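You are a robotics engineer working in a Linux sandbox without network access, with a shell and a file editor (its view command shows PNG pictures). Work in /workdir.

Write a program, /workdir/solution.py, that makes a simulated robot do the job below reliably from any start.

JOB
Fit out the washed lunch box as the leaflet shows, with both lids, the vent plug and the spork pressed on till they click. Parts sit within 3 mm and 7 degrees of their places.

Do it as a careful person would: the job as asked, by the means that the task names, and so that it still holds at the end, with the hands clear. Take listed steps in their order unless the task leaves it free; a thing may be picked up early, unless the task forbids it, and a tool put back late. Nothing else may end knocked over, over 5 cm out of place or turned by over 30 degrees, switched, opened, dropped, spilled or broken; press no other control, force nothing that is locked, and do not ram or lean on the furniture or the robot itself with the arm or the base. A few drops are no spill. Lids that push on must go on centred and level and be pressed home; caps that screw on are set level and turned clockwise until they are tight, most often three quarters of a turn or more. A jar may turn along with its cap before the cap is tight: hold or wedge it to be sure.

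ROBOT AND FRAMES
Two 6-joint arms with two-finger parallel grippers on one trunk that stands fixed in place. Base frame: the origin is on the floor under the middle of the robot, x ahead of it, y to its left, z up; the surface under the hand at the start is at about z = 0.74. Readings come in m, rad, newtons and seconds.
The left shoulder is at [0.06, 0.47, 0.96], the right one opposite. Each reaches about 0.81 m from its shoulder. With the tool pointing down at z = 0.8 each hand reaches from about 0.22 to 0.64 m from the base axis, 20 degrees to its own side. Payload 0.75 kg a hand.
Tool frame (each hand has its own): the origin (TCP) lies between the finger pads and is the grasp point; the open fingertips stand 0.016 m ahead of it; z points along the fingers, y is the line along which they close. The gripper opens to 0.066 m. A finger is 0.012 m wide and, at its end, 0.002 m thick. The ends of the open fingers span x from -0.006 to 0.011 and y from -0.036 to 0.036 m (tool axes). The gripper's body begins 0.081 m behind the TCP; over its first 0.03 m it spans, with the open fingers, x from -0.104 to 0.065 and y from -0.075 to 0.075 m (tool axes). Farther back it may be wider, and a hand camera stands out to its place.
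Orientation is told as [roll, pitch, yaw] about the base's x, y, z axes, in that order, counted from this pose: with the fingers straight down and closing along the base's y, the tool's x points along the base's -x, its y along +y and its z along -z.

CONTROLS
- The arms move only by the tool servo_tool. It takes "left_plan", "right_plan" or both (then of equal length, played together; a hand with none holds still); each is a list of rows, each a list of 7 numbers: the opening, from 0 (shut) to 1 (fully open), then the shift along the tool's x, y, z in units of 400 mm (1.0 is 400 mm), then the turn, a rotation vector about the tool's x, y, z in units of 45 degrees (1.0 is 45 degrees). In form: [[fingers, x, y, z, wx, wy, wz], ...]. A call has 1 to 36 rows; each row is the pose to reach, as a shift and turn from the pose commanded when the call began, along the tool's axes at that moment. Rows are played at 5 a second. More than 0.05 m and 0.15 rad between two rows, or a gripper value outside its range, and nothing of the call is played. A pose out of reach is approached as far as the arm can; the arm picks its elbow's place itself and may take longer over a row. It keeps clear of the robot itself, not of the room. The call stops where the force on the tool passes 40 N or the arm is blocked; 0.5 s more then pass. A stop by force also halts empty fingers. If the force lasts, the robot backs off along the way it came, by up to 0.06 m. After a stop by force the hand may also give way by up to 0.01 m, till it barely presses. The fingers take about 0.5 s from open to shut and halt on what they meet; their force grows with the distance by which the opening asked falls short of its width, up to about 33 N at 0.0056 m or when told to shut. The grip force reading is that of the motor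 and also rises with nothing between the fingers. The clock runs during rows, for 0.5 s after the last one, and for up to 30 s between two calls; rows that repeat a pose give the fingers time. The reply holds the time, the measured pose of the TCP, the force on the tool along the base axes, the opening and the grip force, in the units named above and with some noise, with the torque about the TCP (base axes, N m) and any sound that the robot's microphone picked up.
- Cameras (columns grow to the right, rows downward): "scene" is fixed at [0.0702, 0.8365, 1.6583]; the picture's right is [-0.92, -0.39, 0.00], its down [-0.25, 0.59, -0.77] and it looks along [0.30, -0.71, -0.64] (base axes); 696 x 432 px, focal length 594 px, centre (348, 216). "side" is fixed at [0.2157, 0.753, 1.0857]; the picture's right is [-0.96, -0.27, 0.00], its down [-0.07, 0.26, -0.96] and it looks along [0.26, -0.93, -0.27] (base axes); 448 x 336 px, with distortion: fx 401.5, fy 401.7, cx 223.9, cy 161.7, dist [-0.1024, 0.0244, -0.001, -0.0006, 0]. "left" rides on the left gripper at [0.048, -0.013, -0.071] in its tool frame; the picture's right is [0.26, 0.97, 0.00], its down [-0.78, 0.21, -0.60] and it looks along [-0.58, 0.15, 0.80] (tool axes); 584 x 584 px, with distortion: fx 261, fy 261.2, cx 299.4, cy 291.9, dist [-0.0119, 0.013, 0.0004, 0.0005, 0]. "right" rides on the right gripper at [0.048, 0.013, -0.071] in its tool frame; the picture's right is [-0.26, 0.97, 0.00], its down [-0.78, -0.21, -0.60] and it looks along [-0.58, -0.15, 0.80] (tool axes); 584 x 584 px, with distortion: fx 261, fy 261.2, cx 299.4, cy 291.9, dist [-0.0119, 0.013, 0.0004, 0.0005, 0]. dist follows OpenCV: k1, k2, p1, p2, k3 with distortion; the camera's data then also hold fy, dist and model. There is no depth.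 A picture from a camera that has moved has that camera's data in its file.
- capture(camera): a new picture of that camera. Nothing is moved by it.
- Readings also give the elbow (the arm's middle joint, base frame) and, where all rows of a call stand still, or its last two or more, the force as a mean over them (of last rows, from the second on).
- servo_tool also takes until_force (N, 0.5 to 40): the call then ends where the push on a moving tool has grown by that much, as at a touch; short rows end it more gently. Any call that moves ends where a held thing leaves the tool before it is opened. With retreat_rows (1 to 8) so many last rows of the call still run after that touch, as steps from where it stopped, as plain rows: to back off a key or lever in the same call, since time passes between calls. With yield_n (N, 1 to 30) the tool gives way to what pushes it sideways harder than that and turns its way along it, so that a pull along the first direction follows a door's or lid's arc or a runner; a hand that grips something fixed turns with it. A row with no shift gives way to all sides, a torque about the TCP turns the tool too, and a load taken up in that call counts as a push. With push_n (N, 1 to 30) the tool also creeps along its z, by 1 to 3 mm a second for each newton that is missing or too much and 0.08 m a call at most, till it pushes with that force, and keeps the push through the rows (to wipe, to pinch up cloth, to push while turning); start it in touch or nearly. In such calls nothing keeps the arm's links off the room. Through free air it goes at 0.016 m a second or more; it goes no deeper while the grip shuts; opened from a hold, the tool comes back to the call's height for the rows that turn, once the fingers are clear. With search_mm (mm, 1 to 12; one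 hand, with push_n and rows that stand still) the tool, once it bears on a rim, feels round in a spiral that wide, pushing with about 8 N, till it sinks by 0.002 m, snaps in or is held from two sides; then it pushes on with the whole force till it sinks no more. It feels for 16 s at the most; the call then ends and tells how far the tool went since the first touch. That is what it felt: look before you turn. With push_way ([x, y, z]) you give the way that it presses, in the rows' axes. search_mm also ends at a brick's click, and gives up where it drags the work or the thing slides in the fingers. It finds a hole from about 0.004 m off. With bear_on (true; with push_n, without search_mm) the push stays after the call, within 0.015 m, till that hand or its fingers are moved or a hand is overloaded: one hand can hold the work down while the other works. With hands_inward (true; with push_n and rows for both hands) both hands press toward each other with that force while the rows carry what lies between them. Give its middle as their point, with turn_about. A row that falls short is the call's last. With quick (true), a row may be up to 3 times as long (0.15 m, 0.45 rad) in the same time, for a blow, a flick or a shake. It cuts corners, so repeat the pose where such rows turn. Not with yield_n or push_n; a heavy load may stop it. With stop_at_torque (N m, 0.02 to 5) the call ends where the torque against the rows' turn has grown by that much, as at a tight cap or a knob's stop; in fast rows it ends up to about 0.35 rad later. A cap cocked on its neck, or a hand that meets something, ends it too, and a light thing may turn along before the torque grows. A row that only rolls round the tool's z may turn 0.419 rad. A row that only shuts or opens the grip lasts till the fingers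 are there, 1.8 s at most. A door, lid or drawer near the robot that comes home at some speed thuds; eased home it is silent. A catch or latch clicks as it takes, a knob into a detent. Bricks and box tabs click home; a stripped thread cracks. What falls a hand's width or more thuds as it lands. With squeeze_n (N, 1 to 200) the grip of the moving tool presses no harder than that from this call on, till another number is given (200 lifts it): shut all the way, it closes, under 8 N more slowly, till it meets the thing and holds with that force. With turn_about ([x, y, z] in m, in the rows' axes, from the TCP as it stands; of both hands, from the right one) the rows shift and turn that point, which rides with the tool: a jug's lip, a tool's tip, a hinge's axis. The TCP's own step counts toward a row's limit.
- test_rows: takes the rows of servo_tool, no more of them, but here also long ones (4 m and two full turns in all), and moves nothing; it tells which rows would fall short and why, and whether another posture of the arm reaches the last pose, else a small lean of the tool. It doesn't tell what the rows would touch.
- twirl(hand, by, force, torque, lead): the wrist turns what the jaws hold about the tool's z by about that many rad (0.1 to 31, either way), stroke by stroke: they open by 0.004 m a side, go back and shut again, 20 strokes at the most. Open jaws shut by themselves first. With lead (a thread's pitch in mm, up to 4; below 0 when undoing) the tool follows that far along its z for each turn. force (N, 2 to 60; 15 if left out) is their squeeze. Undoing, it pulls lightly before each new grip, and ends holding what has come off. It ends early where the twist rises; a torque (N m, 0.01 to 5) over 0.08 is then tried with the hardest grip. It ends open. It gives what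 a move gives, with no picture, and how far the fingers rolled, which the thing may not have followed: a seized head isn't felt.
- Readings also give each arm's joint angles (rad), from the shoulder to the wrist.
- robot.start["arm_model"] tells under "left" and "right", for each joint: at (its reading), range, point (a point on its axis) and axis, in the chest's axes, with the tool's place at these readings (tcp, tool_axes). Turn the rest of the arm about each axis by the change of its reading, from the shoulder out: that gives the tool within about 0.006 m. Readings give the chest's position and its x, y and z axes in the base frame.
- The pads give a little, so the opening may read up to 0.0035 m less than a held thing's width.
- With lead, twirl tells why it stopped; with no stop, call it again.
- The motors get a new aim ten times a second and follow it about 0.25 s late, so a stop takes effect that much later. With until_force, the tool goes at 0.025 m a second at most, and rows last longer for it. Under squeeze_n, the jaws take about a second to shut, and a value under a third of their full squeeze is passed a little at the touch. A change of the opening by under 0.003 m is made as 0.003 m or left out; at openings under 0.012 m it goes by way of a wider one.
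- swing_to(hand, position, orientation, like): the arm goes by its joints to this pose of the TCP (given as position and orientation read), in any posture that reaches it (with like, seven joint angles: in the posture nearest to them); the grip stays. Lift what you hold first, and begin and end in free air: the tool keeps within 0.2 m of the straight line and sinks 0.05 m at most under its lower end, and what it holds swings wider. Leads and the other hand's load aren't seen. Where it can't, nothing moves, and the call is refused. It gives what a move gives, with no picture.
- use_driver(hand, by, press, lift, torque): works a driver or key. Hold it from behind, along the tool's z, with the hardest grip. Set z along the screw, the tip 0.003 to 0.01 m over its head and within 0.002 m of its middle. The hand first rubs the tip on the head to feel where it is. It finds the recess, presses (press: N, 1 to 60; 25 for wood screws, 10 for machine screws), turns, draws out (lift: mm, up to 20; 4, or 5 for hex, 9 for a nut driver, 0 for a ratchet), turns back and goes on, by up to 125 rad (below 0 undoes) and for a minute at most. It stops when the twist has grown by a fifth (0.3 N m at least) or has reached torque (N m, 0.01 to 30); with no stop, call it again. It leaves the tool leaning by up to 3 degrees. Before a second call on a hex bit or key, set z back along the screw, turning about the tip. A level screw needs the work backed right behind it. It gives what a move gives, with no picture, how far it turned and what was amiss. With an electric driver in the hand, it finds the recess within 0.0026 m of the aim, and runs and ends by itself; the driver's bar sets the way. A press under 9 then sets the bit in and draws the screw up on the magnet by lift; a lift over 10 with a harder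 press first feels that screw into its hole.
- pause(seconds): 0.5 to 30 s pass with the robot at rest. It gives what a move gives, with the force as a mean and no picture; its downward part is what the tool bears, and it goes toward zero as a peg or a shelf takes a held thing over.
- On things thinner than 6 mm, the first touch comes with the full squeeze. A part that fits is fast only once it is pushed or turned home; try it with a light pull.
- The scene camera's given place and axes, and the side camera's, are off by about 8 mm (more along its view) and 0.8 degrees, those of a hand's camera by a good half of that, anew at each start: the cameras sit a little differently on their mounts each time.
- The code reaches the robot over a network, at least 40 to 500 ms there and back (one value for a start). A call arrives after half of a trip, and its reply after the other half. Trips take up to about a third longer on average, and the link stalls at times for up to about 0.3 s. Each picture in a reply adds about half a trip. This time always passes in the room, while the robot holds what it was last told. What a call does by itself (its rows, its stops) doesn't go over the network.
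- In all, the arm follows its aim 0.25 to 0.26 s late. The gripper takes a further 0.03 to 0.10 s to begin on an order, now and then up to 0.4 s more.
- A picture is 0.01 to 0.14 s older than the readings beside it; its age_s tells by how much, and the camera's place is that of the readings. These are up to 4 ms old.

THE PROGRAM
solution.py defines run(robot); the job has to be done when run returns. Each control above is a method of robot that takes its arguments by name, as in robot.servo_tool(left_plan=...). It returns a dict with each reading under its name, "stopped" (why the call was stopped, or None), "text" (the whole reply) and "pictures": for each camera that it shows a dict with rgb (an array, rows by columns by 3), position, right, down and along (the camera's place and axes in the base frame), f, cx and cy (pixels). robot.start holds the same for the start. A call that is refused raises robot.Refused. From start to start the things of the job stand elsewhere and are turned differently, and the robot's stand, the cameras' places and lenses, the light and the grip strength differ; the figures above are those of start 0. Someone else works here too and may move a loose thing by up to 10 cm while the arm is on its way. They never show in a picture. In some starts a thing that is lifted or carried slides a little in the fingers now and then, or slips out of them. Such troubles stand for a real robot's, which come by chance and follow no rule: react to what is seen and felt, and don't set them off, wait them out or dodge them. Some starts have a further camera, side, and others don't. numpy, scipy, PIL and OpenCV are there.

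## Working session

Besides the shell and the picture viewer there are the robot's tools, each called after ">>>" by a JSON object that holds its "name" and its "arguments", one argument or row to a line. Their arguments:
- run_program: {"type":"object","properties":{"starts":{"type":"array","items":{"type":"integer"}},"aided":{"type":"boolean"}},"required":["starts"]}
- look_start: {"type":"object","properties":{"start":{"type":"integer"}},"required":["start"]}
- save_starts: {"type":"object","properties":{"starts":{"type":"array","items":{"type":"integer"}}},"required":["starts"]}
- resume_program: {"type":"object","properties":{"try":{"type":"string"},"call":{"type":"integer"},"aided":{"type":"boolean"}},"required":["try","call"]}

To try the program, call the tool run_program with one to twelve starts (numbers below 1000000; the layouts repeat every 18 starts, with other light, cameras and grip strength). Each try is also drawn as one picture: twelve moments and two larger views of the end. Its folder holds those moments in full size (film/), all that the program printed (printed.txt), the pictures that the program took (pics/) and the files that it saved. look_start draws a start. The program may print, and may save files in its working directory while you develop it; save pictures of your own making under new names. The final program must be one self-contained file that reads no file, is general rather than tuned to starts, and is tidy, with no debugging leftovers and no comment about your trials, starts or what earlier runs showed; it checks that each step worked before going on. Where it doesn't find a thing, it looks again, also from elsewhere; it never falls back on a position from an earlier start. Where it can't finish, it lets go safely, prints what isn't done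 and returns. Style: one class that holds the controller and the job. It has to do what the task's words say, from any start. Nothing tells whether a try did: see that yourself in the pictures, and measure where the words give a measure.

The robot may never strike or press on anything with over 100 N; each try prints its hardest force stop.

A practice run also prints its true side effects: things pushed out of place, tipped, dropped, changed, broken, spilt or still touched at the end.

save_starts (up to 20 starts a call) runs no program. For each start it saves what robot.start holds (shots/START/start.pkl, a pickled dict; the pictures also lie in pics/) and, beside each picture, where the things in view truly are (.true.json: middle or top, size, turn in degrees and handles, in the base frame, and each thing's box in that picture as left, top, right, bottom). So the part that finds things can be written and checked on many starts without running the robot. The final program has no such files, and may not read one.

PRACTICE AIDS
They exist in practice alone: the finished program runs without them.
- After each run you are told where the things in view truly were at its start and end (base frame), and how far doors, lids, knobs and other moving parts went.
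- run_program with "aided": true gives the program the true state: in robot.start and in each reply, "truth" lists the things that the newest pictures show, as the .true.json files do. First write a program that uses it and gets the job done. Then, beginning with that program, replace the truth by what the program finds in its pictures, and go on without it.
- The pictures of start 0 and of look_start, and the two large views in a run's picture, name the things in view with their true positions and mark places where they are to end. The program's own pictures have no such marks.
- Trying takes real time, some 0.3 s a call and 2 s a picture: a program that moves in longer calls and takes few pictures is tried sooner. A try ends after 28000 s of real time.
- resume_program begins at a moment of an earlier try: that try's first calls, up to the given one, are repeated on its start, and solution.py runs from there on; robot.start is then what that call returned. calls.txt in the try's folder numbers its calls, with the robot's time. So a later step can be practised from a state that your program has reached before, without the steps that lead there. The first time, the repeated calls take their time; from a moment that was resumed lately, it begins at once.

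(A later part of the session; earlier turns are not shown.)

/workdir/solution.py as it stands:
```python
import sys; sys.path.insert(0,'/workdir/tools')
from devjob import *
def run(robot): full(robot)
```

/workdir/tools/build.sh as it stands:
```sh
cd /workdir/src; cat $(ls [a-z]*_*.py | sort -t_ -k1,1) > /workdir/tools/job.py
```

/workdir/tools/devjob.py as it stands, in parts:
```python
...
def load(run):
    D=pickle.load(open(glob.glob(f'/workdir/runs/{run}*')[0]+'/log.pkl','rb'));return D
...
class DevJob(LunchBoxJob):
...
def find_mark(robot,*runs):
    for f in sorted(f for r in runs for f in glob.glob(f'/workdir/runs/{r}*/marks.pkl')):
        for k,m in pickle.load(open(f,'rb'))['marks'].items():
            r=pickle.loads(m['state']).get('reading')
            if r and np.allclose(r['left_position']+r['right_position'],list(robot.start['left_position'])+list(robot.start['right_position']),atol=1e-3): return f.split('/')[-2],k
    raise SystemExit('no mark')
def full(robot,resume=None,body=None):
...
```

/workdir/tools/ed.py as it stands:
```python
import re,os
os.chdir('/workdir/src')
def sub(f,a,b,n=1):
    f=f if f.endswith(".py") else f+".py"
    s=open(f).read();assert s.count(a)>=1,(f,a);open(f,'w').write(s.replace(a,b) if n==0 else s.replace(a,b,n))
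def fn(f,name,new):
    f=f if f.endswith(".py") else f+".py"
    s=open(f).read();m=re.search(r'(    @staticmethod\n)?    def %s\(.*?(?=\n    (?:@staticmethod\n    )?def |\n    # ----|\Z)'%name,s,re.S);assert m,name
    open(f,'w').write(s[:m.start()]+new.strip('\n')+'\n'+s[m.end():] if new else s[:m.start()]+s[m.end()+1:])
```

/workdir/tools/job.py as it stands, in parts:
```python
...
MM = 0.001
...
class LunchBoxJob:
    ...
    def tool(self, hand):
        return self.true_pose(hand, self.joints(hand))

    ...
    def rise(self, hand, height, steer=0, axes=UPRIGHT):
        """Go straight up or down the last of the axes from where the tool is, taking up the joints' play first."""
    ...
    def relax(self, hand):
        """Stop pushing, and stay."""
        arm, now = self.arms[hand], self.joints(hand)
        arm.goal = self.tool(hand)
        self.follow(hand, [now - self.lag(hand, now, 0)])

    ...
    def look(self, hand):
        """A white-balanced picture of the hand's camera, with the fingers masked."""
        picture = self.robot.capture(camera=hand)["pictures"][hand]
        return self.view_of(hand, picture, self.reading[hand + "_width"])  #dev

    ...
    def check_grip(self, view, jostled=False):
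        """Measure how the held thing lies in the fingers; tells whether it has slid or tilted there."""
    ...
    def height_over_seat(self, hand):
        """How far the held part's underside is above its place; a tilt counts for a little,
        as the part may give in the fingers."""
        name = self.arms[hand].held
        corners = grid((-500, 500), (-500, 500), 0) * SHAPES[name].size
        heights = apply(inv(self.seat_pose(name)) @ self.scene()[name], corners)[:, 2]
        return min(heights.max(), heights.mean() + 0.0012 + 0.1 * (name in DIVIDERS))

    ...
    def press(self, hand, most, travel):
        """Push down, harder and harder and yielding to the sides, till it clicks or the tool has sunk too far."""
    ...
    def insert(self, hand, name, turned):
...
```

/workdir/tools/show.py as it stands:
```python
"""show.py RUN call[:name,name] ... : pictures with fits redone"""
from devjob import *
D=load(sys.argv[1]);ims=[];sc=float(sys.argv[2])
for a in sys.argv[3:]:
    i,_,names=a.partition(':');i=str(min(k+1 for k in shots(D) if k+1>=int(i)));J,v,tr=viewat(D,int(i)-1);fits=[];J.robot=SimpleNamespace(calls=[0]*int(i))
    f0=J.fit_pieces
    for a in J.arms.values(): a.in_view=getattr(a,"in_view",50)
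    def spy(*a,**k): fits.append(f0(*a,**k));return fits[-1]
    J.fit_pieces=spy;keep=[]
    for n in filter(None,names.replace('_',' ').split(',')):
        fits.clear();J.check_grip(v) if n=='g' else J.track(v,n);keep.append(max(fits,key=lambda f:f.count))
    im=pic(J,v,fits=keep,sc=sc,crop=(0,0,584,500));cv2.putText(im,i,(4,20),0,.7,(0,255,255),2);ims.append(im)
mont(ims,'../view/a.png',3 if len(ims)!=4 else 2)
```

>>> {"name": "run_program", "arguments": {
  "starts": [85,86,87,88,89,90,91,92,93,94,95,96]
}}

```text
start 85: the program ran to its end; ended at 959 s after 621 calls; force stops 0; side effects: none; picture: runs/079_start85/film.png
truly, at the start (base frame, m): lunch box middle [0.527, -0.129, 0.77], turned -85.0 degrees; dressing pot middle [0.307, -0.156, 0.76], turned 178.0 degrees; long divider middle [0.451, 0.134, 0.774], turned -71.0 degrees; short divider middle [0.412, 0.12, 0.774], turned -71.0 degrees; ice pack middle [0.364, -0.024, 0.751], turned -110.0 degrees; dressing pot lid middle [0.606, 0.048, 0.746], turned -38.0 degrees; lunch box lid middle [0.638, -0.382, 0.757], turned 9.0 degrees; vent plug middle [0.339, -0.102, 0.75], turned -150.0 degrees; spork middle [0.408, -0.198, 0.757], turned -93.0 degrees; peg rack middle [0.433, 0.128, 0.755], turned -71.0 degrees; spork rest middle [0.408, -0.193, 0.746], turned -93.0 degrees
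truly, at the end (base frame, m): lunch box middle [0.368, -0.023, 0.77], turned 180.0 degrees; dressing pot middle [0.318, 0.006, 0.764], turned -155.0 degrees; long divider middle [0.356, -0.023, 0.768], turned -90.0 degrees; short divider middle [0.318, -0.023, 0.768], turned 0.0 degrees; ice pack middle [0.41, -0.022, 0.755], turned 0.0 degrees; dressing pot lid middle [0.318, 0.006, 0.782], turned -121.0 degrees; lunch box lid middle [0.368, -0.023, 0.811], turned -180.0 degrees; vent plug middle [0.368, -0.059, 0.814], turned -109.0 degrees; spork middle [0.368, 0.013, 0.81], turned -180.0 degrees; juice jug middle [0.37, 0.556, 0.774], turned -90.0 degrees; dust cover middle [0.545, 0.575, 0.778], turned -90.0 degrees; spork rest middle [0.408, -0.193, 0.746], turned -93.0 degrees; juicer motor base middle [0.48, 0.775, 0.779], turned -90.0 degrees; peg rack middle [0.432, 0.127, 0.755], turned -71.0 degrees
The lunch box is fitted out.

start 86: the program ran to its end; ended at 712 s after 478 calls; force stops 0; side effects: none; picture: runs/079_start86/film.png
truly, at the start (base frame, m): lunch box middle [0.462, -0.1, 0.77], turned -16.0 degrees; dressing pot middle [0.478, 0.089, 0.76], turned 50.0 degrees; long divider middle [0.605, 0.164, 0.774], turned -79.0 degrees; short divider middle [0.565, 0.156, 0.774], turned -79.0 degrees; ice pack middle [0.401, 0.184, 0.751], turned -96.0 degrees; dressing pot lid middle [0.439, 0.275, 0.746], turned -173.0 degrees; lunch box lid middle [0.544, -0.324, 0.757], turned 38.0 degrees; vent plug middle [0.343, -0.406, 0.75], turned -113.0 degrees; spork middle [0.378, -0.29, 0.757], turned -107.0 degrees; spork rest middle [0.379, -0.285, 0.746], turned -107.0 degrees; peg rack middle [0.587, 0.16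, 0.755], turned -79.0 degrees
truly, at the end (base frame, m): lunch box middle [0.327, 0.033, 0.77], turned 92.0 degrees; dressing pot middle [0.355, 0.083, 0.764], turned 90.0 degrees; long divider middle [0.327, 0.044, 0.768], turned -178.0 degrees; short divider middle [0.326, 0.083, 0.768], turned -89.0 degrees; ice pack middle [0.329, -0.009, 0.755], turned -88.0 degrees; dressing pot lid middle [0.355, 0.083, 0.782], turned -140.0 degrees; lunch box lid middle [0.327, 0.033, 0.811], turned 92.0 degrees; vent plug middle [0.291, 0.032, 0.814], turned -40.0 degrees; spork middle [0.363, 0.034, 0.81], turned 92.0 degrees; juice jug middle [0.37, 0.556, 0.774], turned -90.0 degrees; dust cover middle [0.545, 0.575, 0.778], turned -90.0 degrees; spork rest middle [0.379, -0.285, 0.746], turned -107.0 degrees; juicer motor base middle [0.48, 0.775, 0.779], turned -90.0 degrees
The lunch box is fitted out.

start 87: the program ran to its end; ended at 748 s after 507 calls; force stops 0; side effects: none; picture: runs/079_start87/film.png
truly, at the start (base frame, m): lunch box middle [0.409, -0.071, 0.77], turned 153.0 degrees; dressing pot middle [0.335, 0.323, 0.76], turned 24.0 degrees; long divider middle [0.545, 0.168, 0.774], turned -65.0 degrees; short divider middle [0.507, 0.151, 0.774], turned -65.0 degrees; ice pack middle [0.297, 0.123, 0.751], turned 9.0 degrees; dressing pot lid middle [0.391, 0.14, 0.746], turned -150.0 degrees; lunch box lid middle [0.475, -0.352, 0.757], turned 96.0 degrees; vent plug middle [0.611, -0.098, 0.75], turned -93.0 degrees; spork middle [0.299, -0.267, 0.757], turned -92.0 degrees; peg rack middle [0.527, 0.16, 0.755], turned -65.0 degrees; spork rest middle [0.299, -0.262, 0.746], turned -92.0 degrees
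truly, at the end (base frame, m): lunch box middle [0.365, 0.009, 0.77], turned -167.0 degrees; dressing pot middle [0.31, 0.025, 0.764], turned -23.0 degrees; long divider middle [0.354, 0.006, 0.768], turned -77.0 degrees; short divider middle [0.317, -0.003, 0.768], turned 13.0 degrees; ice pack middle [0.406, 0.018, 0.755], turned 13.0 degrees; dressing pot lid middle [0.31, 0.025, 0.782], turned 174.0 degrees; lunch box lid middle [0.365, 0.009, 0.811], turned -167.0 degrees; vent plug middle [0.373, -0.027, 0.814], turned -100.0 degrees; spork middle [0.356, 0.044, 0.81], turned -167.0 degrees; juice jug middle [0.37, 0.556, 0.774], turned -90.0 degrees; dust cover middle [0.545, 0.575, 0.778], turned -90.0 degrees; spork rest middle [0.299, -0.262, 0.746], turned -92.0 degrees; juicer motor base middle [0.48, 0.775, 0.779], turned -90.0 degrees; peg rack middle [0.527, 0.16, 0.755], turned -65.0 degrees
The lunch box is fitted out.

start 88: the program ran to its end; ended at 708 s after 543 calls; force stops 0; side effects: none; picture: runs/079_start88/film.png
truly, at the start (base frame, m): lunch box middle [0.534, -0.066, 0.77], turned 154.0 degrees; dressing pot middle [0.407, 0.131, 0.76], turned 169.0 degrees; long divider middle [0.576, 0.122, 0.774], turned -92.0 degrees; short divider middle [0.535, 0.124, 0.774], turned -92.0 degrees; ice pack middle [0.497, 0.307, 0.751], turned 86.0 degrees; dressing pot lid middle [0.365, 0.016, 0.746], turned -19.0 degrees; lunch box lid middle [0.628, -0.361, 0.757], turned -172.0 degrees; vent plug middle [0.561, -0.208, 0.75], turned -180.0 degrees; spork middle [0.337, -0.176, 0.757], turned -104.0 degrees; peg rack middle [0.557, 0.123, 0.755], turned -92.0 degrees; spork rest middle [0.338, -0.171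, 0.746], turned -104.0 degrees; leaflet middle [0.777, -0.036, 0.873], turned -85.0 degrees
truly, at the end (base frame, m): lunch box middle [0.37, 0.004, 0.77], turned -164.0 degrees; dressing pot middle [0.315, 0.019, 0.764], turned 140.0 degrees; long divider middle [0.36, 0.001, 0.768], turned -74.0 degrees; short divider middle [0.322, -0.009, 0.768], turned 16.0 degrees; ice pack middle [0.411, 0.015, 0.755], turned 15.0 degrees; dressing pot lid middle [0.315, 0.019, 0.782], turned -60.0 degrees; lunch box lid middle [0.37, 0.004, 0.811], turned -164.0 degrees; vent plug middle [0.38, -0.031, 0.814], turned 139.0 degrees; spork middle [0.36, 0.039, 0.81], turned -164.0 degrees; juice jug middle [0.37, 0.557, 0.774], turned -90.0 degrees; dust cover middle [0.545, 0.575, 0.778], turned -90.0 degrees; spork rest middle [0.338, -0.171, 0.746], turned -104.0 degrees; juicer motor base middle [0.48, 0.775, 0.779], turned -90.0 degrees
The lunch box is fitted out.

start 89: the program ran to its end; ended at 763 s after 585 calls; force stops 0; side effects: none; picture: runs/079_start89/film.png
truly, at the start (base frame, m): lunch box middle [0.55, -0.173, 0.77], turned 3.0 degrees; dressing pot middle [0.554, 0.025, 0.76], turned -167.0 degrees; long divider middle [0.558, 0.139, 0.774], turned -104.0 degrees; short divider middle [0.518, 0.149, 0.774], turned -104.0 degrees; ice pack middle [0.418, 0.218, 0.751], turned 13.0 degrees; dressing pot lid middle [0.397, 0.025, 0.746], turned 94.0 degrees; lunch box lid middle [0.636, -0.423, 0.757], turned 27.0 degrees; vent plug middle [0.432, -0.037, 0.75], turned -34.0 degrees; spork middle [0.357, -0.246, 0.757], turned -83.0 degrees; juice jug middle [0.42, 0.507, 0.774], turned -90.0 degrees; juicer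 motor base middle [0.53, 0.725, 0.779], turned -90.0 degrees; drive spindle middle [0.415, 0.88, 0.788], turned -90.0 degrees; spindle holder middle [0.415, 0.88, 0.75], turned -90.0 degrees; dust cover middle [0.595, 0.525, 0.778], turned -90.0 degrees; spork rest middle [0.356, -0.241, 0.746], turned -83.0 degrees; pulp strainer middle [0.56, 0.95, 0.755], turned -90.0 degrees
truly, at the end (base frame, m): lunch box middle [0.371, 0.038, 0.77], turned 91.0 degrees; dressing pot middle [0.399, 0.087, 0.764], turned -179.0 degrees; long divider middle [0.371, 0.049, 0.768], turned -179.0 degrees; short divider middle [0.37, 0.087, 0.768], turned -89.0 degrees; ice pack middle [0.372, -0.004, 0.755], turned 92.0 degrees; dressing pot lid middle [0.399, 0.087, 0.782], turned -148.0 degrees; lunch box lid middle [0.371, 0.038, 0.811], turned 91.0 degrees; vent plug middle [0.335, 0.037, 0.814], turned -10.0 degrees; spork middle [0.407, 0.039, 0.81], turned 92.0 degrees; juice jug middle [0.42, 0.507, 0.774], turned -90.0 degrees; dust cover middle [0.595, 0.525, 0.778], turned -90.0 degrees; spork rest middle [0.356, -0.241, 0.746], turned -83.0 degrees; juicer motor base middle [0.53, 0.725, 0.779], turned -90.0 degrees
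The lunch box is fitted out.

start 90: the program ran to its end; ended at 846 s after 592 calls; force stops 0; side effects: none; picture: runs/079_start90/film.png
truly, at the start (base frame, m): lunch box middle [0.516, -0.016, 0.77], turned 173.0 degrees; dressing pot middle [0.368, 0.209, 0.76], turned 2.0 degrees; long divider middle [0.586, 0.152, 0.774], turned -70.0 degrees; short divider middle [0.547, 0.138, 0.774], turned -70.0 degrees; ice pack middle [0.449, 0.242, 0.751], turned -24.0 degrees; dressing pot lid middle [0.331, 0.022, 0.746], turned 104.0 degrees; lunch box lid middle [0.523, -0.385, 0.757], turned 26.0 degrees; vent plug middle [0.507, -0.121, 0.75], turned -131.0 degrees; spork middle [0.313, -0.211, 0.757], turned -102.0 degrees; spork rest middle [0.314, -0.206, 0.746], turned -102.0 degrees; peg rack middle [0.568, 0.145, 0.755], turned -70.0 degrees
truly, at the end (base frame, m): lunch box middle [0.329, 0.022, 0.77], turned 91.0 degrees; dressing pot middle [0.357, 0.071, 0.764], turned 47.0 degrees; long divider middle [0.328, 0.033, 0.768], turned -179.0 degrees; short divider middle [0.328, 0.071, 0.768], turned -89.0 degrees; ice pack middle [0.329, -0.02, 0.755], turned 91.0 degrees; dressing pot lid middle [0.357, 0.071, 0.782], turned 157.0 degrees; lunch box lid middle [0.329, 0.022, 0.811], turned 91.0 degrees; vent plug middle [0.293, 0.021, 0.814], turned -77.0 degrees; spork middle [0.365, 0.023, 0.81], turned 91.0 degrees; juice jug middle [0.37, 0.557, 0.774], turned -90.0 degrees; dust cover middle [0.545, 0.575, 0.778], turned -90.0 degrees; spork rest middle [0.314, -0.207, 0.746], turned -102.0 degrees
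The lunch box is fitted out.

start 91: the program ran to its end; ended at 871 s after 649 calls; force stops 0; side effects: none; picture: runs/079_start91/film.png
truly, at the start (base frame, m): lunch box middle [0.531, -0.097, 0.77], turned -76.0 degrees; dressing pot middle [0.363, -0.132, 0.76], turned -135.0 degrees; long divider middle [0.57, 0.095, 0.774], turned -105.0 degrees; short divider middle [0.53, 0.105, 0.774], turned -105.0 degrees; ice pack middle [0.355, -0.043, 0.751], turned 121.0 degrees; dressing pot lid middle [0.527, 0.257, 0.746], turned 102.0 degrees; lunch box lid middle [0.518, -0.295, 0.757], turned -6.0 degrees; vent plug middle [0.454, 0.041, 0.75], turned -40.0 degrees; spork middle [0.344, -0.299, 0.757], turned -59.0 degrees; spork rest middle [0.341, -0.295, 0.746], turned -59.0 degrees; peg rack middle [0.551, 0.1, 0.755], turned -105.0 degrees
truly, at the end (base frame, m): lunch box middle [0.303, 0.019, 0.77], turned 96.0 degrees; dressing pot middle [0.326, 0.071, 0.764], turned -148.0 degrees; long divider middle [0.302, 0.031, 0.768], turned -174.0 degrees; short divider middle [0.298, 0.069, 0.768], turned -84.0 degrees; ice pack middle [0.306, -0.022, 0.755], turned 96.0 degrees; dressing pot lid middle [0.326, 0.071, 0.782], turned 134.0 degrees; lunch box lid middle [0.303, 0.019, 0.811], turned 96.0 degrees; vent plug middle [0.267, 0.016, 0.814], turned -68.0 degrees; spork middle [0.339, 0.023, 0.81], turned 95.0 degrees; juice jug middle [0.37, 0.506, 0.774], turned -90.0 degrees; dust cover middle [0.545, 0.525, 0.778], turned -90.0 degrees; spork rest middle [0.341, -0.295, 0.746], turned -59.0 degrees; juicer motor base middle [0.48, 0.725, 0.779], turned -90.0 degrees
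Setback: the lid is not where it was
The lunch box is fitted out.

start 92: the program ran to its end; ended at 877 s after 621 calls; force stops 0; side effects: none; picture: runs/079_start92/film.png
truly, at the start (base frame, m): lunch box middle [0.607, -0.107, 0.77], turned -121.0 degrees; dressing pot middle [0.376, -0.021, 0.76], turned -137.0 degrees; long divider middle [0.631, 0.086, 0.774], turned -87.0 degrees; short divider middle [0.59, 0.083, 0.774], turned -87.0 degrees; ice pack middle [0.574, 0.249, 0.751], turned -72.0 degrees; dressing pot lid middle [0.398, -0.105, 0.746], turned -46.0 degrees; lunch box lid middle [0.582, -0.369, 0.757], turned -178.0 degrees; vent plug middle [0.406, 0.086, 0.75], turned 156.0 degrees; spork middle [0.427, -0.27, 0.757], turned -71.0 degrees; spork rest middle [0.425, -0.266, 0.746], turned -71.0 degrees; peg rack middle [0.612, 0.085, 0.755], turned -87.0 degrees
truly, at the end (base frame, m): lunch box middle [0.406, -0.02, 0.77], turned 180.0 degrees; long divider middle [0.396, -0.02, 0.768], turned -90.0 degrees; short divider middle [0.357, -0.02, 0.768], turned 0.0 degrees; ice pack middle [0.449, -0.021, 0.755], turned 180.0 degrees; dressing pot lid middle [0.358, 0.009, 0.782], turned -3.0 degrees; lunch box lid middle [0.406, -0.02, 0.811], turned 180.0 degrees; vent plug middle [0.406, -0.056, 0.815], turned 123.0 degrees; spork middle [0.407, 0.016, 0.81], turned 180.0 degrees; juice jug middle [0.42, 0.556, 0.774], turned -90.0 degrees; dust cover middle [0.595, 0.575, 0.778], turned -90.0 degrees; spork rest middle [0.425, -0.266, 0.746], turned -71.0 degrees; juicer motor base middle [0.53, 0.775, 0.779], turned -90.0 degrees
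Setback: the ice pack slipped out of the fingers
The lunch box is fitted out.

start 93: the program ran to its end; ended at 913 s after 580 calls; force stops 0; side effects: none; picture: runs/079_start93/film.png
truly, at the start (base frame, m): lunch box middle [0.454, -0.036, 0.77], turned -108.0 degrees; dressing pot middle [0.373, 0.369, 0.76], turned -39.0 degrees; long divider middle [0.552, 0.197, 0.774], turned -103.0 degrees; short divider middle [0.512, 0.206, 0.774], turned -103.0 degrees; ice pack middle [0.33, 0.14, 0.751], turned 114.0 degrees; dressing pot lid middle [0.605, 0.077, 0.746], turned -67.0 degrees; lunch box lid middle [0.557, -0.306, 0.757], turned -60.0 degrees; vent plug middle [0.621, -0.026, 0.75], turned 4.0 degrees; spork middle [0.319, -0.212, 0.757], turned -106.0 degrees; spork rest middle [0.32, -0.207, 0.746], turned -106.0 degrees; peg rack middle [0.533, 0.201, 0.755], turned -103.0 degrees
truly, at the end (base frame, m): lunch box middle [0.37, 0.032, 0.77], turned 16.0 degrees; dressing pot middle [0.425, 0.017, 0.764], turned -95.0 degrees; long divider middle [0.381, 0.035, 0.768], turned 106.0 degrees; short divider middle [0.418, 0.046, 0.768], turned 16.0 degrees; ice pack middle [0.33, 0.02, 0.755], turned 16.0 degrees; dressing pot lid middle [0.425, 0.017, 0.782], turned -75.0 degrees; lunch box lid middle [0.37, 0.032, 0.811], turned 16.0 degrees; vent plug middle [0.361, 0.066, 0.815], turned 74.0 degrees; spork middle [0.38, -0.003, 0.81], turned 16.0 degrees; juice jug middle [0.37, 0.556, 0.774], turned -90.0 degrees; spork rest middle [0.32, -0.207, 0.746], turned -106.0 degrees; peg rack middle [0.533, 0.202, 0.755], turned -103.0 degrees
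The lunch box is fitted out.

start 94: the program ran to its end; ended at 652 s after 459 calls; force stops 0; side effects: none; picture: runs/079_start94/film.png
truly, at the start (base frame, m): lunch box middle [0.463, -0.058, 0.77], turned -36.0 degrees; dressing pot middle [0.452, 0.288, 0.76], turned -3.0 degrees; long divider middle [0.556, 0.185, 0.774], turned -83.0 degrees; short divider middle [0.516, 0.18, 0.774], turned -83.0 degrees; ice pack middle [0.316, 0.262, 0.751], turned 156.0 degrees; dressing pot lid middle [0.359, 0.153, 0.746], turned 75.0 degrees; lunch box lid middle [0.644, -0.345, 0.757], turned 79.0 degrees; vent plug middle [0.293, -0.068, 0.75], turned -57.0 degrees; spork middle [0.43, -0.305, 0.757], turned -65.0 degrees; spork rest middle [0.428, -0.3, 0.746], turned -65.0 degrees; peg rack middle [0.537, 0.183, 0.755], turned -83.0 degrees
truly, at the end (base frame, m): lunch box middle [0.392, 0.027, 0.77], turned 45.0 degrees; dressing pot middle [0.448, 0.042, 0.764], turned -18.0 degrees; long divider middle [0.4, 0.036, 0.768], turned 135.0 degrees; short divider middle [0.427, 0.062, 0.768], turned -135.0 degrees; ice pack middle [0.363, -0.003, 0.755], turned 45.0 degrees; dressing pot lid middle [0.448, 0.042, 0.782], turned 84.0 degrees; lunch box lid middle [0.392, 0.027, 0.811], turned 45.0 degrees; vent plug middle [0.367, 0.053, 0.814], turned -98.0 degrees; spork middle [0.418, 0.002, 0.81], turned 45.0 degrees; juice jug middle [0.37, 0.556, 0.774], turned -90.0 degrees; dust cover middle [0.545, 0.575, 0.778], turned -90.0 degrees; spork rest middle [0.428, -0.3, 0.746], turned -65.0 degrees; juicer motor base middle [0.48, 0.775, 0.779], turned -90.0 degrees; peg rack middle [0.536, 0.183, 0.755], turned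 -83.0 degrees
The lunch box is fitted out.

start 95: the program ran to its end; ended at 908 s after 598 calls; force stops 0; side effects: none; picture: runs/079_start95/film.png
truly, at the start (base frame, m): lunch box middle [0.506, -0.043, 0.77], turned -94.0 degrees; dressing pot middle [0.424, 0.132, 0.76], turned 146.0 degrees; long divider middle [0.531, 0.154, 0.774], turned -89.0 degrees; short divider middle [0.49, 0.154, 0.774], turned -89.0 degrees; ice pack middle [0.521, 0.329, 0.751], turned -55.0 degrees; dressing pot lid middle [0.355, -0.103, 0.746], turned 53.0 degrees; lunch box lid middle [0.503, -0.267, 0.757], turned -102.0 degrees; vent plug middle [0.406, 0.023, 0.75], turned -69.0 degrees; spork middle [0.363, -0.227, 0.757], turned -72.0 degrees; spork rest middle [0.361, -0.222, 0.746], turned -72.0 degrees; peg rack middle [0.512, 0.154, 0.755], turned -89.0 degrees
truly, at the end (base frame, m): lunch box middle [0.329, 0.029, 0.77], turned 90.0 degrees; dressing pot middle [0.359, 0.079, 0.764], turned -33.0 degrees; long divider middle [0.33, 0.04, 0.768], turned 180.0 degrees; short divider middle [0.33, 0.08, 0.768], turned -90.0 degrees; ice pack middle [0.33, -0.013, 0.755], turned -91.0 degrees; dressing pot lid middle [0.359, 0.079, 0.782], turned 146.0 degrees; lunch box lid middle [0.329, 0.029, 0.811], turned 90.0 degrees; vent plug middle [0.293, 0.03, 0.814], turned -88.0 degrees; spork middle [0.365, 0.029, 0.81], turned 90.0 degrees; juice jug middle [0.37, 0.556, 0.774], turned -90.0 degrees; dust cover middle [0.545, 0.575, 0.778], turned -90.0 degrees; spork rest middle [0.361, -0.222, 0.746], turned -72.0 degrees; peg rack middle [0.513, 0.154, 0.755], turned -89.0 degrees
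Setback: the box is not where it was
The lunch box is fitted out.

start 96: the program ran to its end; ended at 689 s after 508 calls; force stops 0; side effects: none; picture: runs/079_start96/film.png
truly, at the start (base frame, m): lunch box middle [0.543, -0.138, 0.77], turned -93.0 degrees; dressing pot middle [0.378, -0.136, 0.76], turned -16.0 degrees; long divider middle [0.471, 0.063, 0.774], turned -77.0 degrees; short divider middle [0.431, 0.054, 0.774], turned -77.0 degrees; ice pack middle [0.499, 0.191, 0.751], turned -76.0 degrees; dressing pot lid middle [0.34, 0.125, 0.746], turned 79.0 degrees; lunch box lid middle [0.503, -0.37, 0.757], turned -64.0 degrees; vent plug middle [0.278, -0.292, 0.75], turned -103.0 degrees; spork middle [0.364, -0.382, 0.757], turned -94.0 degrees; peg rack middle [0.452, 0.058, 0.755], turned -77.0 degrees; spork rest middle [0.364, -0.377, 0.746], turned -94.0 degrees
truly, at the end (base frame, m): lunch box middle [0.329, -0.022, 0.77], turned 92.0 degrees; dressing pot middle [0.357, 0.028, 0.764], turned -48.0 degrees; long divider middle [0.329, -0.011, 0.768], turned -178.0 degrees; short divider middle [0.328, 0.028, 0.768], turned -88.0 degrees; ice pack middle [0.33, -0.063, 0.755], turned -88.0 degrees; dressing pot lid middle [0.357, 0.028, 0.782], turned 153.0 degrees; lunch box lid middle [0.329, -0.022, 0.811], turned 91.0 degrees; vent plug middle [0.293, -0.023, 0.814], turned -33.0 degrees; spork middle [0.365, -0.021, 0.81], turned 91.0 degrees; spork rest middle [0.364, -0.376, 0.746], turned -94.0 degrees
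The lunch box is fitted out.
```

```bash
cd /workdir; grep -c BLOCKED runs/079_*/full.txt | sed 's/runs.079_start//; s/.full.txt//' | tr '\n' ' '; echo; grep -B7 -A3 "^Setback" runs/079_start91/full.txt runs/079_start95/full.txt -h | cut -c1-150; grep -B1 SLID runs/079_*/full.txt | grep -v '^--' | sed 's/runs.079_start//; s/.full.txt//; s/  */ /g' | paste - - | cut -c1-170
```

```text
85:0 86:0 87:0 88:0 89:0 90:2 91:1 92:0 93:0 94:0 95:0 96:0 
[513]   press [-0.4  0.6 -8.2 -0.1  0.4  0.2] [-1.0, 0.4, 30.7]
[514]   press [-0.3  0.6 -8.2 -0.1  0.2  0.2] [0.5, -0.9, 33.3]
[516] grip plug 31 0.94 [ 0.1 -0.1  0.2  0.  -0.   0. ] -0.44 
[516] BLOCKED
[518]   lowered 1 [ 0.7 -1.1  0.5 -0.6 -0.   0.1]
[519] grip plug 32 0.91 [ 0.2 -0.1  0.2  0.  -0.  -0. ] -0.33 
[519] track lid 262 0.5 [ 3.2  5.7 -2.4  0.7 -0.2  2.1] [0.1 0.1 0.2 0.3 0.1 0.1] 0.49 wide
Setback: the lid is not where it was
[522]     down [ -0.8  -0.1 -95.7   0.1   0.1   0. ] [1.2, -1.4, 1.7]
[523]     down [ -1.4   0.6 -80.1   0.1   0.2   0.1] [0.8, -0.9, 1.0]
[524]     down [ -0.9   0.1 -64.9   0.1   0.1  -0.2] [-0.9, -0.7, 1.0]
--
[140]     down [-0.6  0.6 -2.9  0.2  0.1 -0.2] [0.0, -0.6, 0.6]
[141]     down [-0.5  0.5 -1.1  0.2  0.1 -0.2] [0.0, -0.3, 1.4]
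[141]   lowered 3 [-0.5  0.5 -1.1  0.2  0.1 -0.2]
[143] closed 37.1 [-0.8 -0.  -0.7] -0.19 32.5
[145] grip pot 147 0.89 [ 0.5  0.1 -0.1 -0.   0.5  0.1] 0.21 
[147] grip pot 145 0.87 [-0.1  0.1  0.3 -0.1 -0.   0. ] 0.07 
[147] track box 101 0.31 [47.8 14.4  2.1  0.9  0.1  0.7] [0.2 0.1 0.3 0.2 0.3 0.1] 0.32 wide
Setback: the box is not where it was
[149]     down [ -1.3  -0.5 -78.2   0.1   0.2  -0.1] [-0.2, -0.4, 1.2]
[150]     down [ -1.   -0.1 -62.5   0.    0.2  -0.1] [0.3, 0.1, 1.3]
[151]     down [ -0.6   0.5 -47.2  -0.    0.2  -0.2] [0.2, 0.8, 1.2]
87-[228] other 97 0.88 [-0.4 0.8 6. -0. 0. 0. ]	87:[228] grip long divider 80 0.73 [-0.3 -0.3 0.5 -0.1 -0.3 0. ] -0.51 SLID
87-[384] other 437 0.88 [ 0.7 0. 5. -0.1 0.8 -0.1]	87:[384] grip lid 93 0.2 [0.7 0.4 0.9 0.7 0.1 0.1] -0.75 SLID
88-[381] other 154 0.79 [-0.3 0.1 3. -0. -0.4 -0. ]	88:[381] grip ice pack 147 0.74 [ 0.1 -0.2 1.5 -0.1 0. -0.1] -0.75 SLID
88-[415] other 313 0.78 [ 0.2 -0. 2.5 0. 0.1 -0.1]	88:[415] grip lid 315 0.79 [ 0.2 -0. 2.3 0.1 -0.1 -0. ] -0.09 SLID
89-[216] other 137 0.83 [-0.2 0. 3.5 -0. 0. 0. ]	89:[216] grip pot 88 0.54 [ 1. -0.1 -0.9 -0.3 -1. 0. ] -0.3 SLID
90-[99] other 97 0.97 [ 0.1 -0.1 4.3 0. -0.4 0. ]	90:[99] grip pot lid 74 0.73 [ 1.1 -0.5 1.2 0. 0.2 0. ] -0.75 SLID
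92-[175] other 59 0.77 [-0.1 -0.1 6.1 -0. 1.6 -0. ]	92:[175] grip box 37 0.62 [ 0.1 0.2 0. -0.1 0. 0. ] 0.01 SLID
92-[439] other 214 0.96 [-0.7 0.1 3.3 0. -0.9 -0. ]	92:[439] grip ice pack 94 0.42 [-0.5 -0. 1.5 0. -0.1 0.2] -0.75 SLID
94-[395] other 29 0.94 [ 1.1 0.3 -1.1 -0. -7.9 0. ]	94:[395] grip plug 25 0.64 [ 0.3 0.2 0.1 -0. 0. -0. ] 0.11 SLID
96-[362] other 434 0.89 [-0.1 0.1 3.9 -0.1 -0.1 0.1]	96:[362] grip lid 215 0.44 [-0. 0.2 1.8 1.3 -0.4 0.1] -0.15 SLID
96-[432] other 37 0.95 [ 0.8 0.2 2.7 -0. -0.2 0. ]	96:[432] grip plug 21 0.55 [ 1.4 0.5 0.7 -0.1 -0. 0. ] -0.56 SLID
```

```bash
cd /workdir; awk '/===== plug/{c++} c>=1' runs/079_start91/full.txt | grep -v "    down" | cut -c1-130 | sed -n '8,34p;48,66p'; grep -A60 "===== long" runs/079_start90/full.txt | grep "sunk\|BLOCK"; grep "=====\|BLOCK" runs/079_start90/full.txt | cut -c1-60 | tr '\n' ';'
```

```text
[482] track lid 429 0.76 [-1.4  1.8 -0.7 -0.3 -0.  -0.2] [0.1 0.1 0.1 0.1 0.1 0.1] -0.27 wide
[485]   lowered 3 [ 1.1 -0.  -1.6  0.  -0.6  0.1]
[486] grip plug 30 0.94 [ 0.  -0.   0.3  0.  -0.   0. ] -0.65 
[486] track lid 393 0.78 [ 0.1  0.5  0.3  0.1 -0.2  0.1] [0.1 0.1 0.1 0.1 0.1 0.1] -0.28 
[486] line up 30.0 [ 0.7 -0.1 -1.2  0.3 -0.5  0.3]
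[486]   lowered 0 [ 0.7 -0.1 -1.2  0.3 -0.5  0.3]
[490]   lowered 4 [-0.1  0.6 -0.4  0.4 -0.3  0.3]
[491] grip plug 29 0.91 [ 0.1 -0.2  0.2  0.  -0.  -0. ] -0.34 
[491] track lid 327 0.78 [ 0.2  0.2 -0.3 -0.2  0.2 -0.1] [0.1 0.1 0.1 0.1 0.1 0.1] -0.14 
[491] line up 14.0 [-0.4  0.9 -0.8  0.2 -0.5  0.2]
[496]   lowered 5 [-0.  -0.6 -1.4 -0.3 -0.5 -0.1]
[502] grip plug 32 0.91 [ 0.2 -0.1  0.2  0.  -0.   0. ] -0.33 
[502] sunk 5.0 [ 1.2  0.3  4.9 -0.3 -0.1 -0.1]
[503]   press [ -0.3   1.5 -12.4   0.2  -0.2   0.1] [0.5, 0.0, 9.1]
[504]   press [ -0.3   1.3 -10.8   0.3  -0.2  -0. ] [2.4, -3.7, 12.1]
[505]   press [-0.3  0.9 -8.7  0.   0.   0.1] [1.0, -0.6, 13.6]
[506]   press [-0.3  0.7 -8.6  0.   0.1  0.1] [0.7, -2.4, 15.9]
[507]   press [-0.3  0.8 -8.5  0.   0.2  0.1] [0.0, -1.2, 21.9]
[508]   press [-0.3  0.8 -8.5  0.1  0.1  0.1] [1.2, -0.5, 22.9]
[509]   press [-0.3  0.8 -8.5  0.1  0.1  0.1] [-0.7, -1.0, 24.9]
[510]   press [-0.3  0.8 -8.3  0.   0.3  0.1] [-1.3, 2.4, 24.0]
[511]   press [-0.3  0.8 -8.3  0.   0.2  0.1] [0.1, -0.8, 27.3]
[512]   press [-0.2  0.8 -8.2 -0.1  0.4  0.2] [-0.5, 1.8, 27.9]
[513]   press [-0.4  0.6 -8.2 -0.1  0.4  0.2] [-1.0, 0.4, 30.7]
[514]   press [-0.3  0.6 -8.2 -0.1  0.2  0.2] [0.5, -0.9, 33.3]
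[516] grip plug 31 0.94 [ 0.1 -0.1  0.2  0.  -0.   0. ] -0.44 
[516] BLOCKED
[562] closed 18.4 [-0.1  0.  -0.6] -1.23 33.0
[564] grip plug 33 0.89 [-0.4  0.1  0.4  0.  -0.1 -0.1] -0.21 
[566] grip plug 33 0.92 [-0.  -0.1  0.2  0.   0.  -0. ] -0.61 
[566] track lid 469 0.79 [ 0.   0.5  0.5  0.1 -0.2  0. ] [0.1 0.1 0.2 0.1 0.1 0.1] -0.33 wide
[570]   lowered 3 [-0.7 -0.5  0.8 -0.4 -0.2 -0. ]
[571] grip plug 33 0.89 [ 0.1 -0.2  0.2  0.  -0.   0. ] -0.41 
[571] track lid 442 0.8 [-0.1  0.4  0.1  0.1  0.1 -0. ] [0.1 0.1 0.2 0.1 0.1 0.1] -0.32 wide
[571] line up 30.0 [-1.1 -0.7  0.9 -0.5 -0.1 -0. ]
[571]   lowered 0 [-1.1 -0.7  0.9 -0.5 -0.1 -0. ]
[575]   lowered 4 [-0.4  0.2 -1.8 -0.2 -0.1  0.1]
[576] grip plug 33 0.89 [ 0.1 -0.2  0.1  0.  -0.  -0. ] -0.24 
[576] track lid 369 0.74 [-0.1  0.   0.   0.  -0.1  0.1] [0.  0.1 0.1 0.1 0.1 0.1] -0.31 
[576] line up 14.0 [-0.4  0.1 -1.8 -0.1 -0.   0.1]
[576]   lowered 0 [-0.4  0.1 -1.8 -0.1 -0.   0.1]
[582] grip plug 33 0.89 [ 0.2 -0.2  0.1  0.  -0.1  0. ] -0.2 
[582] sunk 4.22 [ 0.9 -1.1  4.1 -0.3 -0.2 -0.1]
[583]   press [  0.6   1.4 -12.1   0.2   0.1  -0. ] [-2.3, 3.1, 15.8]
[584]   press [  0.5   0.7 -10.6   0.1   0.1   0.2] [1.3, -3.0, 13.9]
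[585] heard: snap
[296] sunk 10.25 [ 0.5 -0.2  9.9  0.2  0.4  0.2]
[84] ===== aside pot lid left 0.43 [320. 320. 740.] 0.0 180.;[157] ===== pot left 0.89 0.0;[202] ===== pot lid left 0.51 0.0;[254] ===== long divider left 1.92 15.0;[304] ===== short divider left 2.74 -10.0;[355] ===== ice pack left 1.03 0.0;[402] BLOCKED;[423] BLOCKED;[461] ===== lid right 0.13 -5.0;[505] ===== plug right 0.11 -5.0;[548] ===== spork right 1.41 -5.0;
```

```bash
cd /workdir/tools; python - <<'EOF'
from devjob import *
D=load('079_start91')
for i in range(502,519):
    n,kw,rec,st=D['calls'][i]
    t=rec['text'].split('\n')
    print(i+1,n,[l for l in t if not l.startswith(('left_','right_','chest','time'))][:3],np.round(rec['left_position'],4).tolist(),np.round(rec['right_position'],4).tolist(),rec['left_wrist_force'],rec['right_wrist_force']) if i>=511 else 0
EOF
python show.py 079_start91 0.75 491 502 516 519 >/dev/null
```

```text
512 servo_tool ["left joints allow a turn about the tool's z of: [2.443, -3.491]"] [0.2951, 0.0111, 0.8308] [0.3497, -0.4699, 1.0255] [-0.5, 1.8, 27.9] [-0.1, 0.2, -0.6]
513 servo_tool ["left joints allow a turn about the tool's z of: [2.443, -3.491]"] [0.2952, 0.0113, 0.8308] [0.3497, -0.4699, 1.0255] [-1.0, 0.4, 30.7] [0.6, 0.1, 0.0]
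514 servo_tool ["left joints allow a turn about the tool's z of: [2.443, -3.491]"] [0.2952, 0.0113, 0.8308] [0.3497, -0.47, 1.0255] [0.5, -0.9, 33.3] [1.2, 1.1, 0.2]
515 servo_tool ["left joints allow a turn about the tool's z of: [2.443, -3.491]"] [0.2954, 0.0113, 0.8313] [0.3497, -0.47, 1.0255] [-2.4, 4.0, -0.5] [1.0, 0.3, -0.9]Traceback (most recent call last):
  File "<stdin>", line 6, in <module>
KeyError: 'left_position'
```

View /workdir/view/a.png

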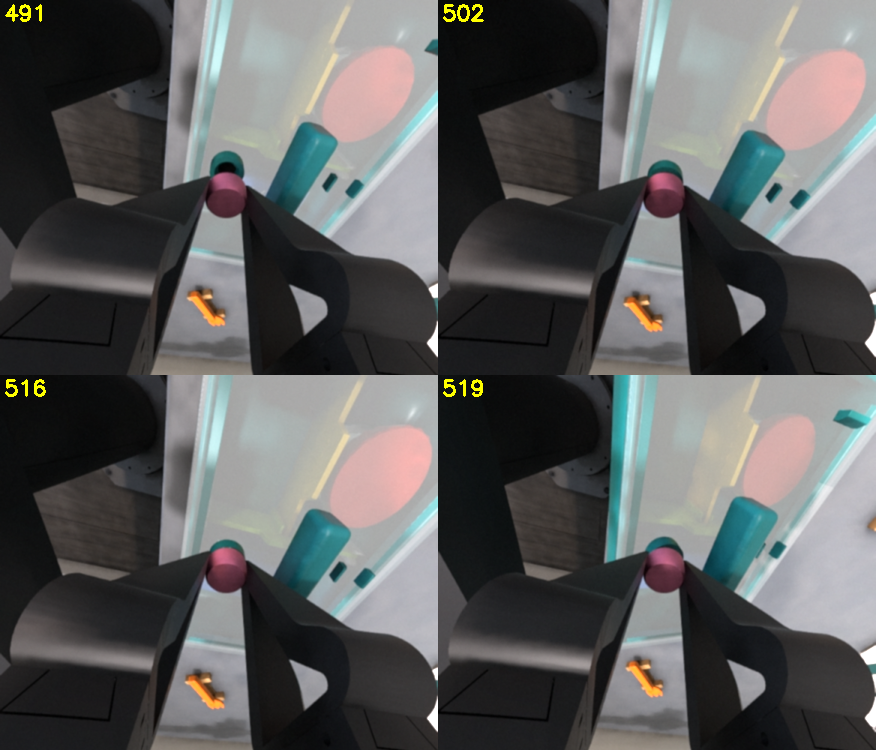

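```bash
cd /workdir/tools; python - <<'EOF'
from devjob import *
import collections,re
D=load('079_start91')
for i in list(range(500,508))+list(range(515,523))+[583,584,585]:
    n,kw,rec,st=D['calls'][i]
    t=rec['text'].split('\n')
    print(i+1,n,rec.get('time'),[l[:90] for l in t if not l.startswith(('left','right','chest','time'))][:3],rec.get('left_position',[0,0,0])[2],rec.get('left_wrist_force'))
C=collections.Counter()
for f in sorted(glob.glob('/workdir/runs/07[679]*/log.pkl')):
    for n,kw,rec,st in pickle.load(open(f,'rb'))['calls']:
        for l in rec.get('text','').split('\n'):
            if not l.startswith(('left','right','chest','time')): C[n,re.sub(r'[-\d.]+','#',l)[:80]]+=1
for k,v in C.most_common(20): print(v,k)
EOF
```

```text
501 servo_tool 684.0 [] 0.8356 [-1.1, 1.7, 5.3]
502 capture None ['taken'] 0 None
503 servo_tool 685.2 [] 0.8351 [0.5, 0.0, 9.1]
504 servo_tool 686.3 [] 0.8335 [2.4, -3.7, 12.1]
505 servo_tool 687.3 [] 0.8313 [1.0, -0.6, 13.6]
506 servo_tool 688.4 [] 0.8312 [0.7, -2.4, 15.9]
507 servo_tool 689.4 [] 0.8311 [0.0, -1.2, 21.9]
508 servo_tool 690.4 [] 0.8311 [1.2, -0.5, 22.9]
516 capture None ['taken'] 0 None
517 servo_tool 700.0 [] 0.8598 [0.2, 0.0, -6.5]
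518 servo_tool 701.0 [] 0.86 [0.4, -1.7, -2.0]
519 capture None ['taken'] 0 None
520 servo_tool 703.6 [] 0.8969 [0.3, -0.4, -2.0]
521 servo_tool 707.5 [] 0.8808 [-4.1, 5.2, -0.2]
522 servo_tool 708.9 [] 0.8692 [1.2, -1.4, 1.7]
523 servo_tool 710.2 [] 0.8536 [0.8, -0.9, 1.0]
584 servo_tool 783.8 [] 0.8367 [1.3, -3.0, 13.9]
585 servo_tool 784.9 ['heard: snap'] 0.8329 [0.2, -2.4, 11.5]
586 servo_tool 786.1 [] 0.8333 [-0.5, 2.3, -2.2]
3968 ('capture', 'taken')
141 ('servo_tool', 'heard: snap')
5 ('servo_tool', 'stopped in row # (right hand): the held thing left the tool; the commanded pose ')
2 ('servo_tool', 'stopped in row # (left hand): the held thing left the tool; the commanded pose i')
```

```bash
cd /workdir; awk '/===== plug/{c++} c>=1' runs/079_start91/full.txt | grep -v "    down" | cut -c1-130 | sed -n '1,7p'; for f in runs/07[679]_*/full.txt; do awk '/===== plug/{c=1} /===== spork/{c=0} c&&/closed/{gsub(/[\[\]]/," "); printf "z%s ", $6} c&&/grip plug/&&!g{g=1; gsub(/[\[\]]/," "); printf "g%s ", $8} c&&/sunk/{printf "s%s ", $3} c&&/ press/{n++} END{printf "n%d | ", n}' $f; done
```

```text
[464] ===== plug left 0.41 -5.0
[468] track plug 51 0.96 [-0.2 -0.1 -0.3 -0.1 -0.   0. ] [0.3 0.1 0.6 0.3 0.3 1. ] -0.38 
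[472]   lowered 4 [-1.1  0.5  1.6 -0.   0.4  0.3]
[476]   lowered 4 [ 0.4 -0.2  2.6 -0.3  0.  -0.2]
[478] closed 18.4 [0.4 0.  2.7] 0.08 32.5
[480] grip plug 29 0.88 [-0.   0.1  0.6  0.  -0.  -0. ] -0.24 
[482] grip plug 29 0.91 [-0.  -0.   0.3  0.   0.   0. ] -0.72 
z-0.5 g0.2 s4.89 n5 | z-0.6 g0.1 s5.51 n4 | z-0.1 g0.6 s2.07 n3 | z-1.6 g0.3 s3.1 n3 | z0.9 g0.2 s3.72 n3 | z0. g0.5 s4.31 n4 | z-1.5 g0.4 s2.92 n2 | z-0.8 g0.2 s3.87 n3 | z-0.7 g0.2 s5.87 n3 | z0.2 g0.8 s4.83 n4 | z-1.1 g0.3 s4.31 n5 | z-0.8 g0.4 s3.39 n4 | n0 | z-0.3 g-0.3 s4.76 n7 | z-0.7 g0.6 s5.15 n6 | z-1.2 g0.3 s3.26 n3 | z-1.6 g0.4 s3.79 n3 | z0.5 g0.5 s4.11 n4 | z-0.7 g0.2 s5.36 n4 | z-0.1 g0.8 s5.88 n6 | z-1.1 g0.5 s4.08 n6 | z-1.5 g0.6 s3.06 n14 | z-2.2 g0.7 s3.41 n4 | z-1.4 g0.6 s4.28 n3 | z-0.4 g0.5 s2.78 n2 | z-0.5 g0.5 s2.57 n2 | z-0.4 g0.1 s6.78 n4 | z-1. g0.7 s2.74 n3 | z-2.1 g0.2 s3.18 n3 | z0. g0.6 s5.36 n5 | z2.7 g0.6 s5.0 z-0.6 s4.22 n15 | z0.6 g-0.2 s4.41 n10 | z1.3 g0.3 s5.13 n4 | z-1.9 g-0.1 s6.61 n4 | z-0.8 g0.3 s3.16 n3 | z-1.4 g0.4 s6.19 n9 | 
```

```bash
cd /workdir/tools; cat > e136.py <<'EOF'
from ed import *
fn('f_hand','click_in','''
    def click_in(self, hand, retried):
        """Press the held part on; tells whether it can be let go. Short of a click that is so when it is
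        deep enough to stay by itself, or when the fingers only slide down the pot lid."""
        snaps = self.snaps
        self.press(hand, 34, self.height_over_seat(hand) + 0.003)
        if self.snaps > snaps or (self.arms[hand].held == "pot lid" and self.height_over_seat(hand) < -1 * MM):
            return True
        self.check_grip(self.look(hand), jostled=True)
        return self.height_over_seat(hand) < (4.5 if retried else 2.2) * MM
''')
EOF
python e136.py; sh build.sh; grep MARK ../runs/079_start91/full.txt | tr '\n' ' '; sed -n 476,479p ../runs/079_start91/calls.txt | cut -c1-120; cat stub_fix.py; grep "sunk" ../runs/079_start90/full.txt | sed -n 5,8p
```

```text
MARK survey 49 MARK arrange 155 MARK pot 202 MARK pot lid 258 MARK long divider 306 MARK short divider 365 MARK ice pack 414 MARK lid 461 MARK plug 592 MARK spork 645 476 655.4 s servo_tool
477 656.5 s servo_tool
478 657.7 s servo_tool
479 659.3 s servo_tool
import sys; sys.path.insert(0,'/workdir/tools')
from devjob import *
def body(J,T):
    n=T.marks[max(T.marks)]['label'].split('dropped ')[-1]
    if hasattr(J,'shaken'): J.shaken.add(n)
    if SEATS[n].host=='lid': J.beacon=lambda:'lid' if any(a.held for a in J.arms.values()) or n in J.fitted else 'box'
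    for a in range(3):
        try:
            J.let_go()
            if n in('plug','pot lid'):
                J.locate(n);print('NOW',tinfo(T,n),lean_of(J.where[n])/DEG)
                for _ in range(4):
                    if not J.has_fallen(n): break
                    J.put_aside(n,J.where['box']);print('NOW',tinfo(T,n),lean_of(J.where[n])/DEG)
            else:
                J.locate(n);print('NOW',tinfo(T,n),lean_of(J.where[n])/DEG);J.fit_part(n);J.stage(n)
            break
        except RuntimeError as e: print('Setback:',n,e);print('NOW',tinfo(T,n));J.mishaps+=[a.goal for a in J.arms.values()];mark(J,T,'dropped '+n)
def run(robot): full(robot,find_mark(robot,'055','069','07','08'),body)
[402] sunk 8.34 [ 2.1  1.8  7.1  1.2 -1.8  0.1]
[423] sunk 8.3 [ 3.2  0.9  7.1  1.2 -1.9 -0.2]
[452] sunk 1.79 [ 0.5  0.9  0.6  0.9 -1.3  0.1]
[495] sunk 2.37 [ 1.1 -0.2  1.2 -0.4 -1.   0. ]
```

```bash
cd /workdir/tools; cat > stub_low.py <<'EOF'
import sys; sys.path.insert(0,'/workdir/tools')
from devjob import *
import devjob
old=LunchBoxJob.close_on
def low(s,hand,name,grip,goal):
    if name=='plug' and not getattr(s,'once',0):
        s.once=1
        for _ in range(6):
            z=(inv(goal)@s.tool(hand))[2,3]
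            if z>0.0026: break
            s.rise(hand,-min(0.0031-z,0.002))
        s.relax(hand)
    return old(s,hand,name,grip,goal)
DevJob.close_on=low
def run(robot): full(robot,find_mark(robot,'079'))
EOF
cp stub_low.py ../solution.py
```

```text
(no output)
```

>>> {"name": "resume_program", "arguments": {
  "try": "079_start91",
  "call": 461,
  "aided": true
}}

```text
start 91: the program ran to its end; ended at 800 s after 135 calls; force stops 0; side effects: none; picture: runs/080_start91/film.png
truly, at the start (base frame, m): lunch box middle [0.531, -0.097, 0.77], turned -76.0 degrees; dressing pot middle [0.363, -0.132, 0.76], turned -135.0 degrees; long divider middle [0.57, 0.095, 0.774], turned -105.0 degrees; short divider middle [0.53, 0.105, 0.774], turned -105.0 degrees; ice pack middle [0.355, -0.043, 0.751], turned 121.0 degrees; dressing pot lid middle [0.527, 0.257, 0.746], turned 102.0 degrees; lunch box lid middle [0.518, -0.295, 0.757], turned -6.0 degrees; vent plug middle [0.454, 0.041, 0.75], turned -40.0 degrees; spork middle [0.344, -0.299, 0.757], turned -59.0 degrees; spork rest middle [0.341, -0.295, 0.746], turned -59.0 degrees; peg rack middle [0.551, 0.1, 0.755], turned -105.0 degrees
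truly, at the end (base frame, m): lunch box middle [0.333, 0.015, 0.77], turned 91.0 degrees; dressing pot middle [0.362, 0.064, 0.764], turned -153.0 degrees; long divider middle [0.333, 0.026, 0.768], turned -179.0 degrees; short divider middle [0.333, 0.064, 0.768], turned -89.0 degrees; ice pack middle [0.334, -0.027, 0.755], turned 91.0 degrees; dressing pot lid middle [0.362, 0.064, 0.782], turned 129.0 degrees; lunch box lid middle [0.333, 0.015, 0.811], turned 90.0 degrees; vent plug middle [0.297, 0.015, 0.814], turned -39.0 degrees; spork middle [0.369, 0.015, 0.81], turned 90.0 degrees; juice jug middle [0.37, 0.506, 0.774], turned -90.0 degrees; dust cover middle [0.545, 0.525, 0.778], turned -90.0 degrees; spork rest middle [0.341, -0.295, 0.746], turned -59.0 degrees; juicer motor base middle [0.48, 0.725, 0.779], turned -90.0 degrees
The lunch box is fitted out.
```

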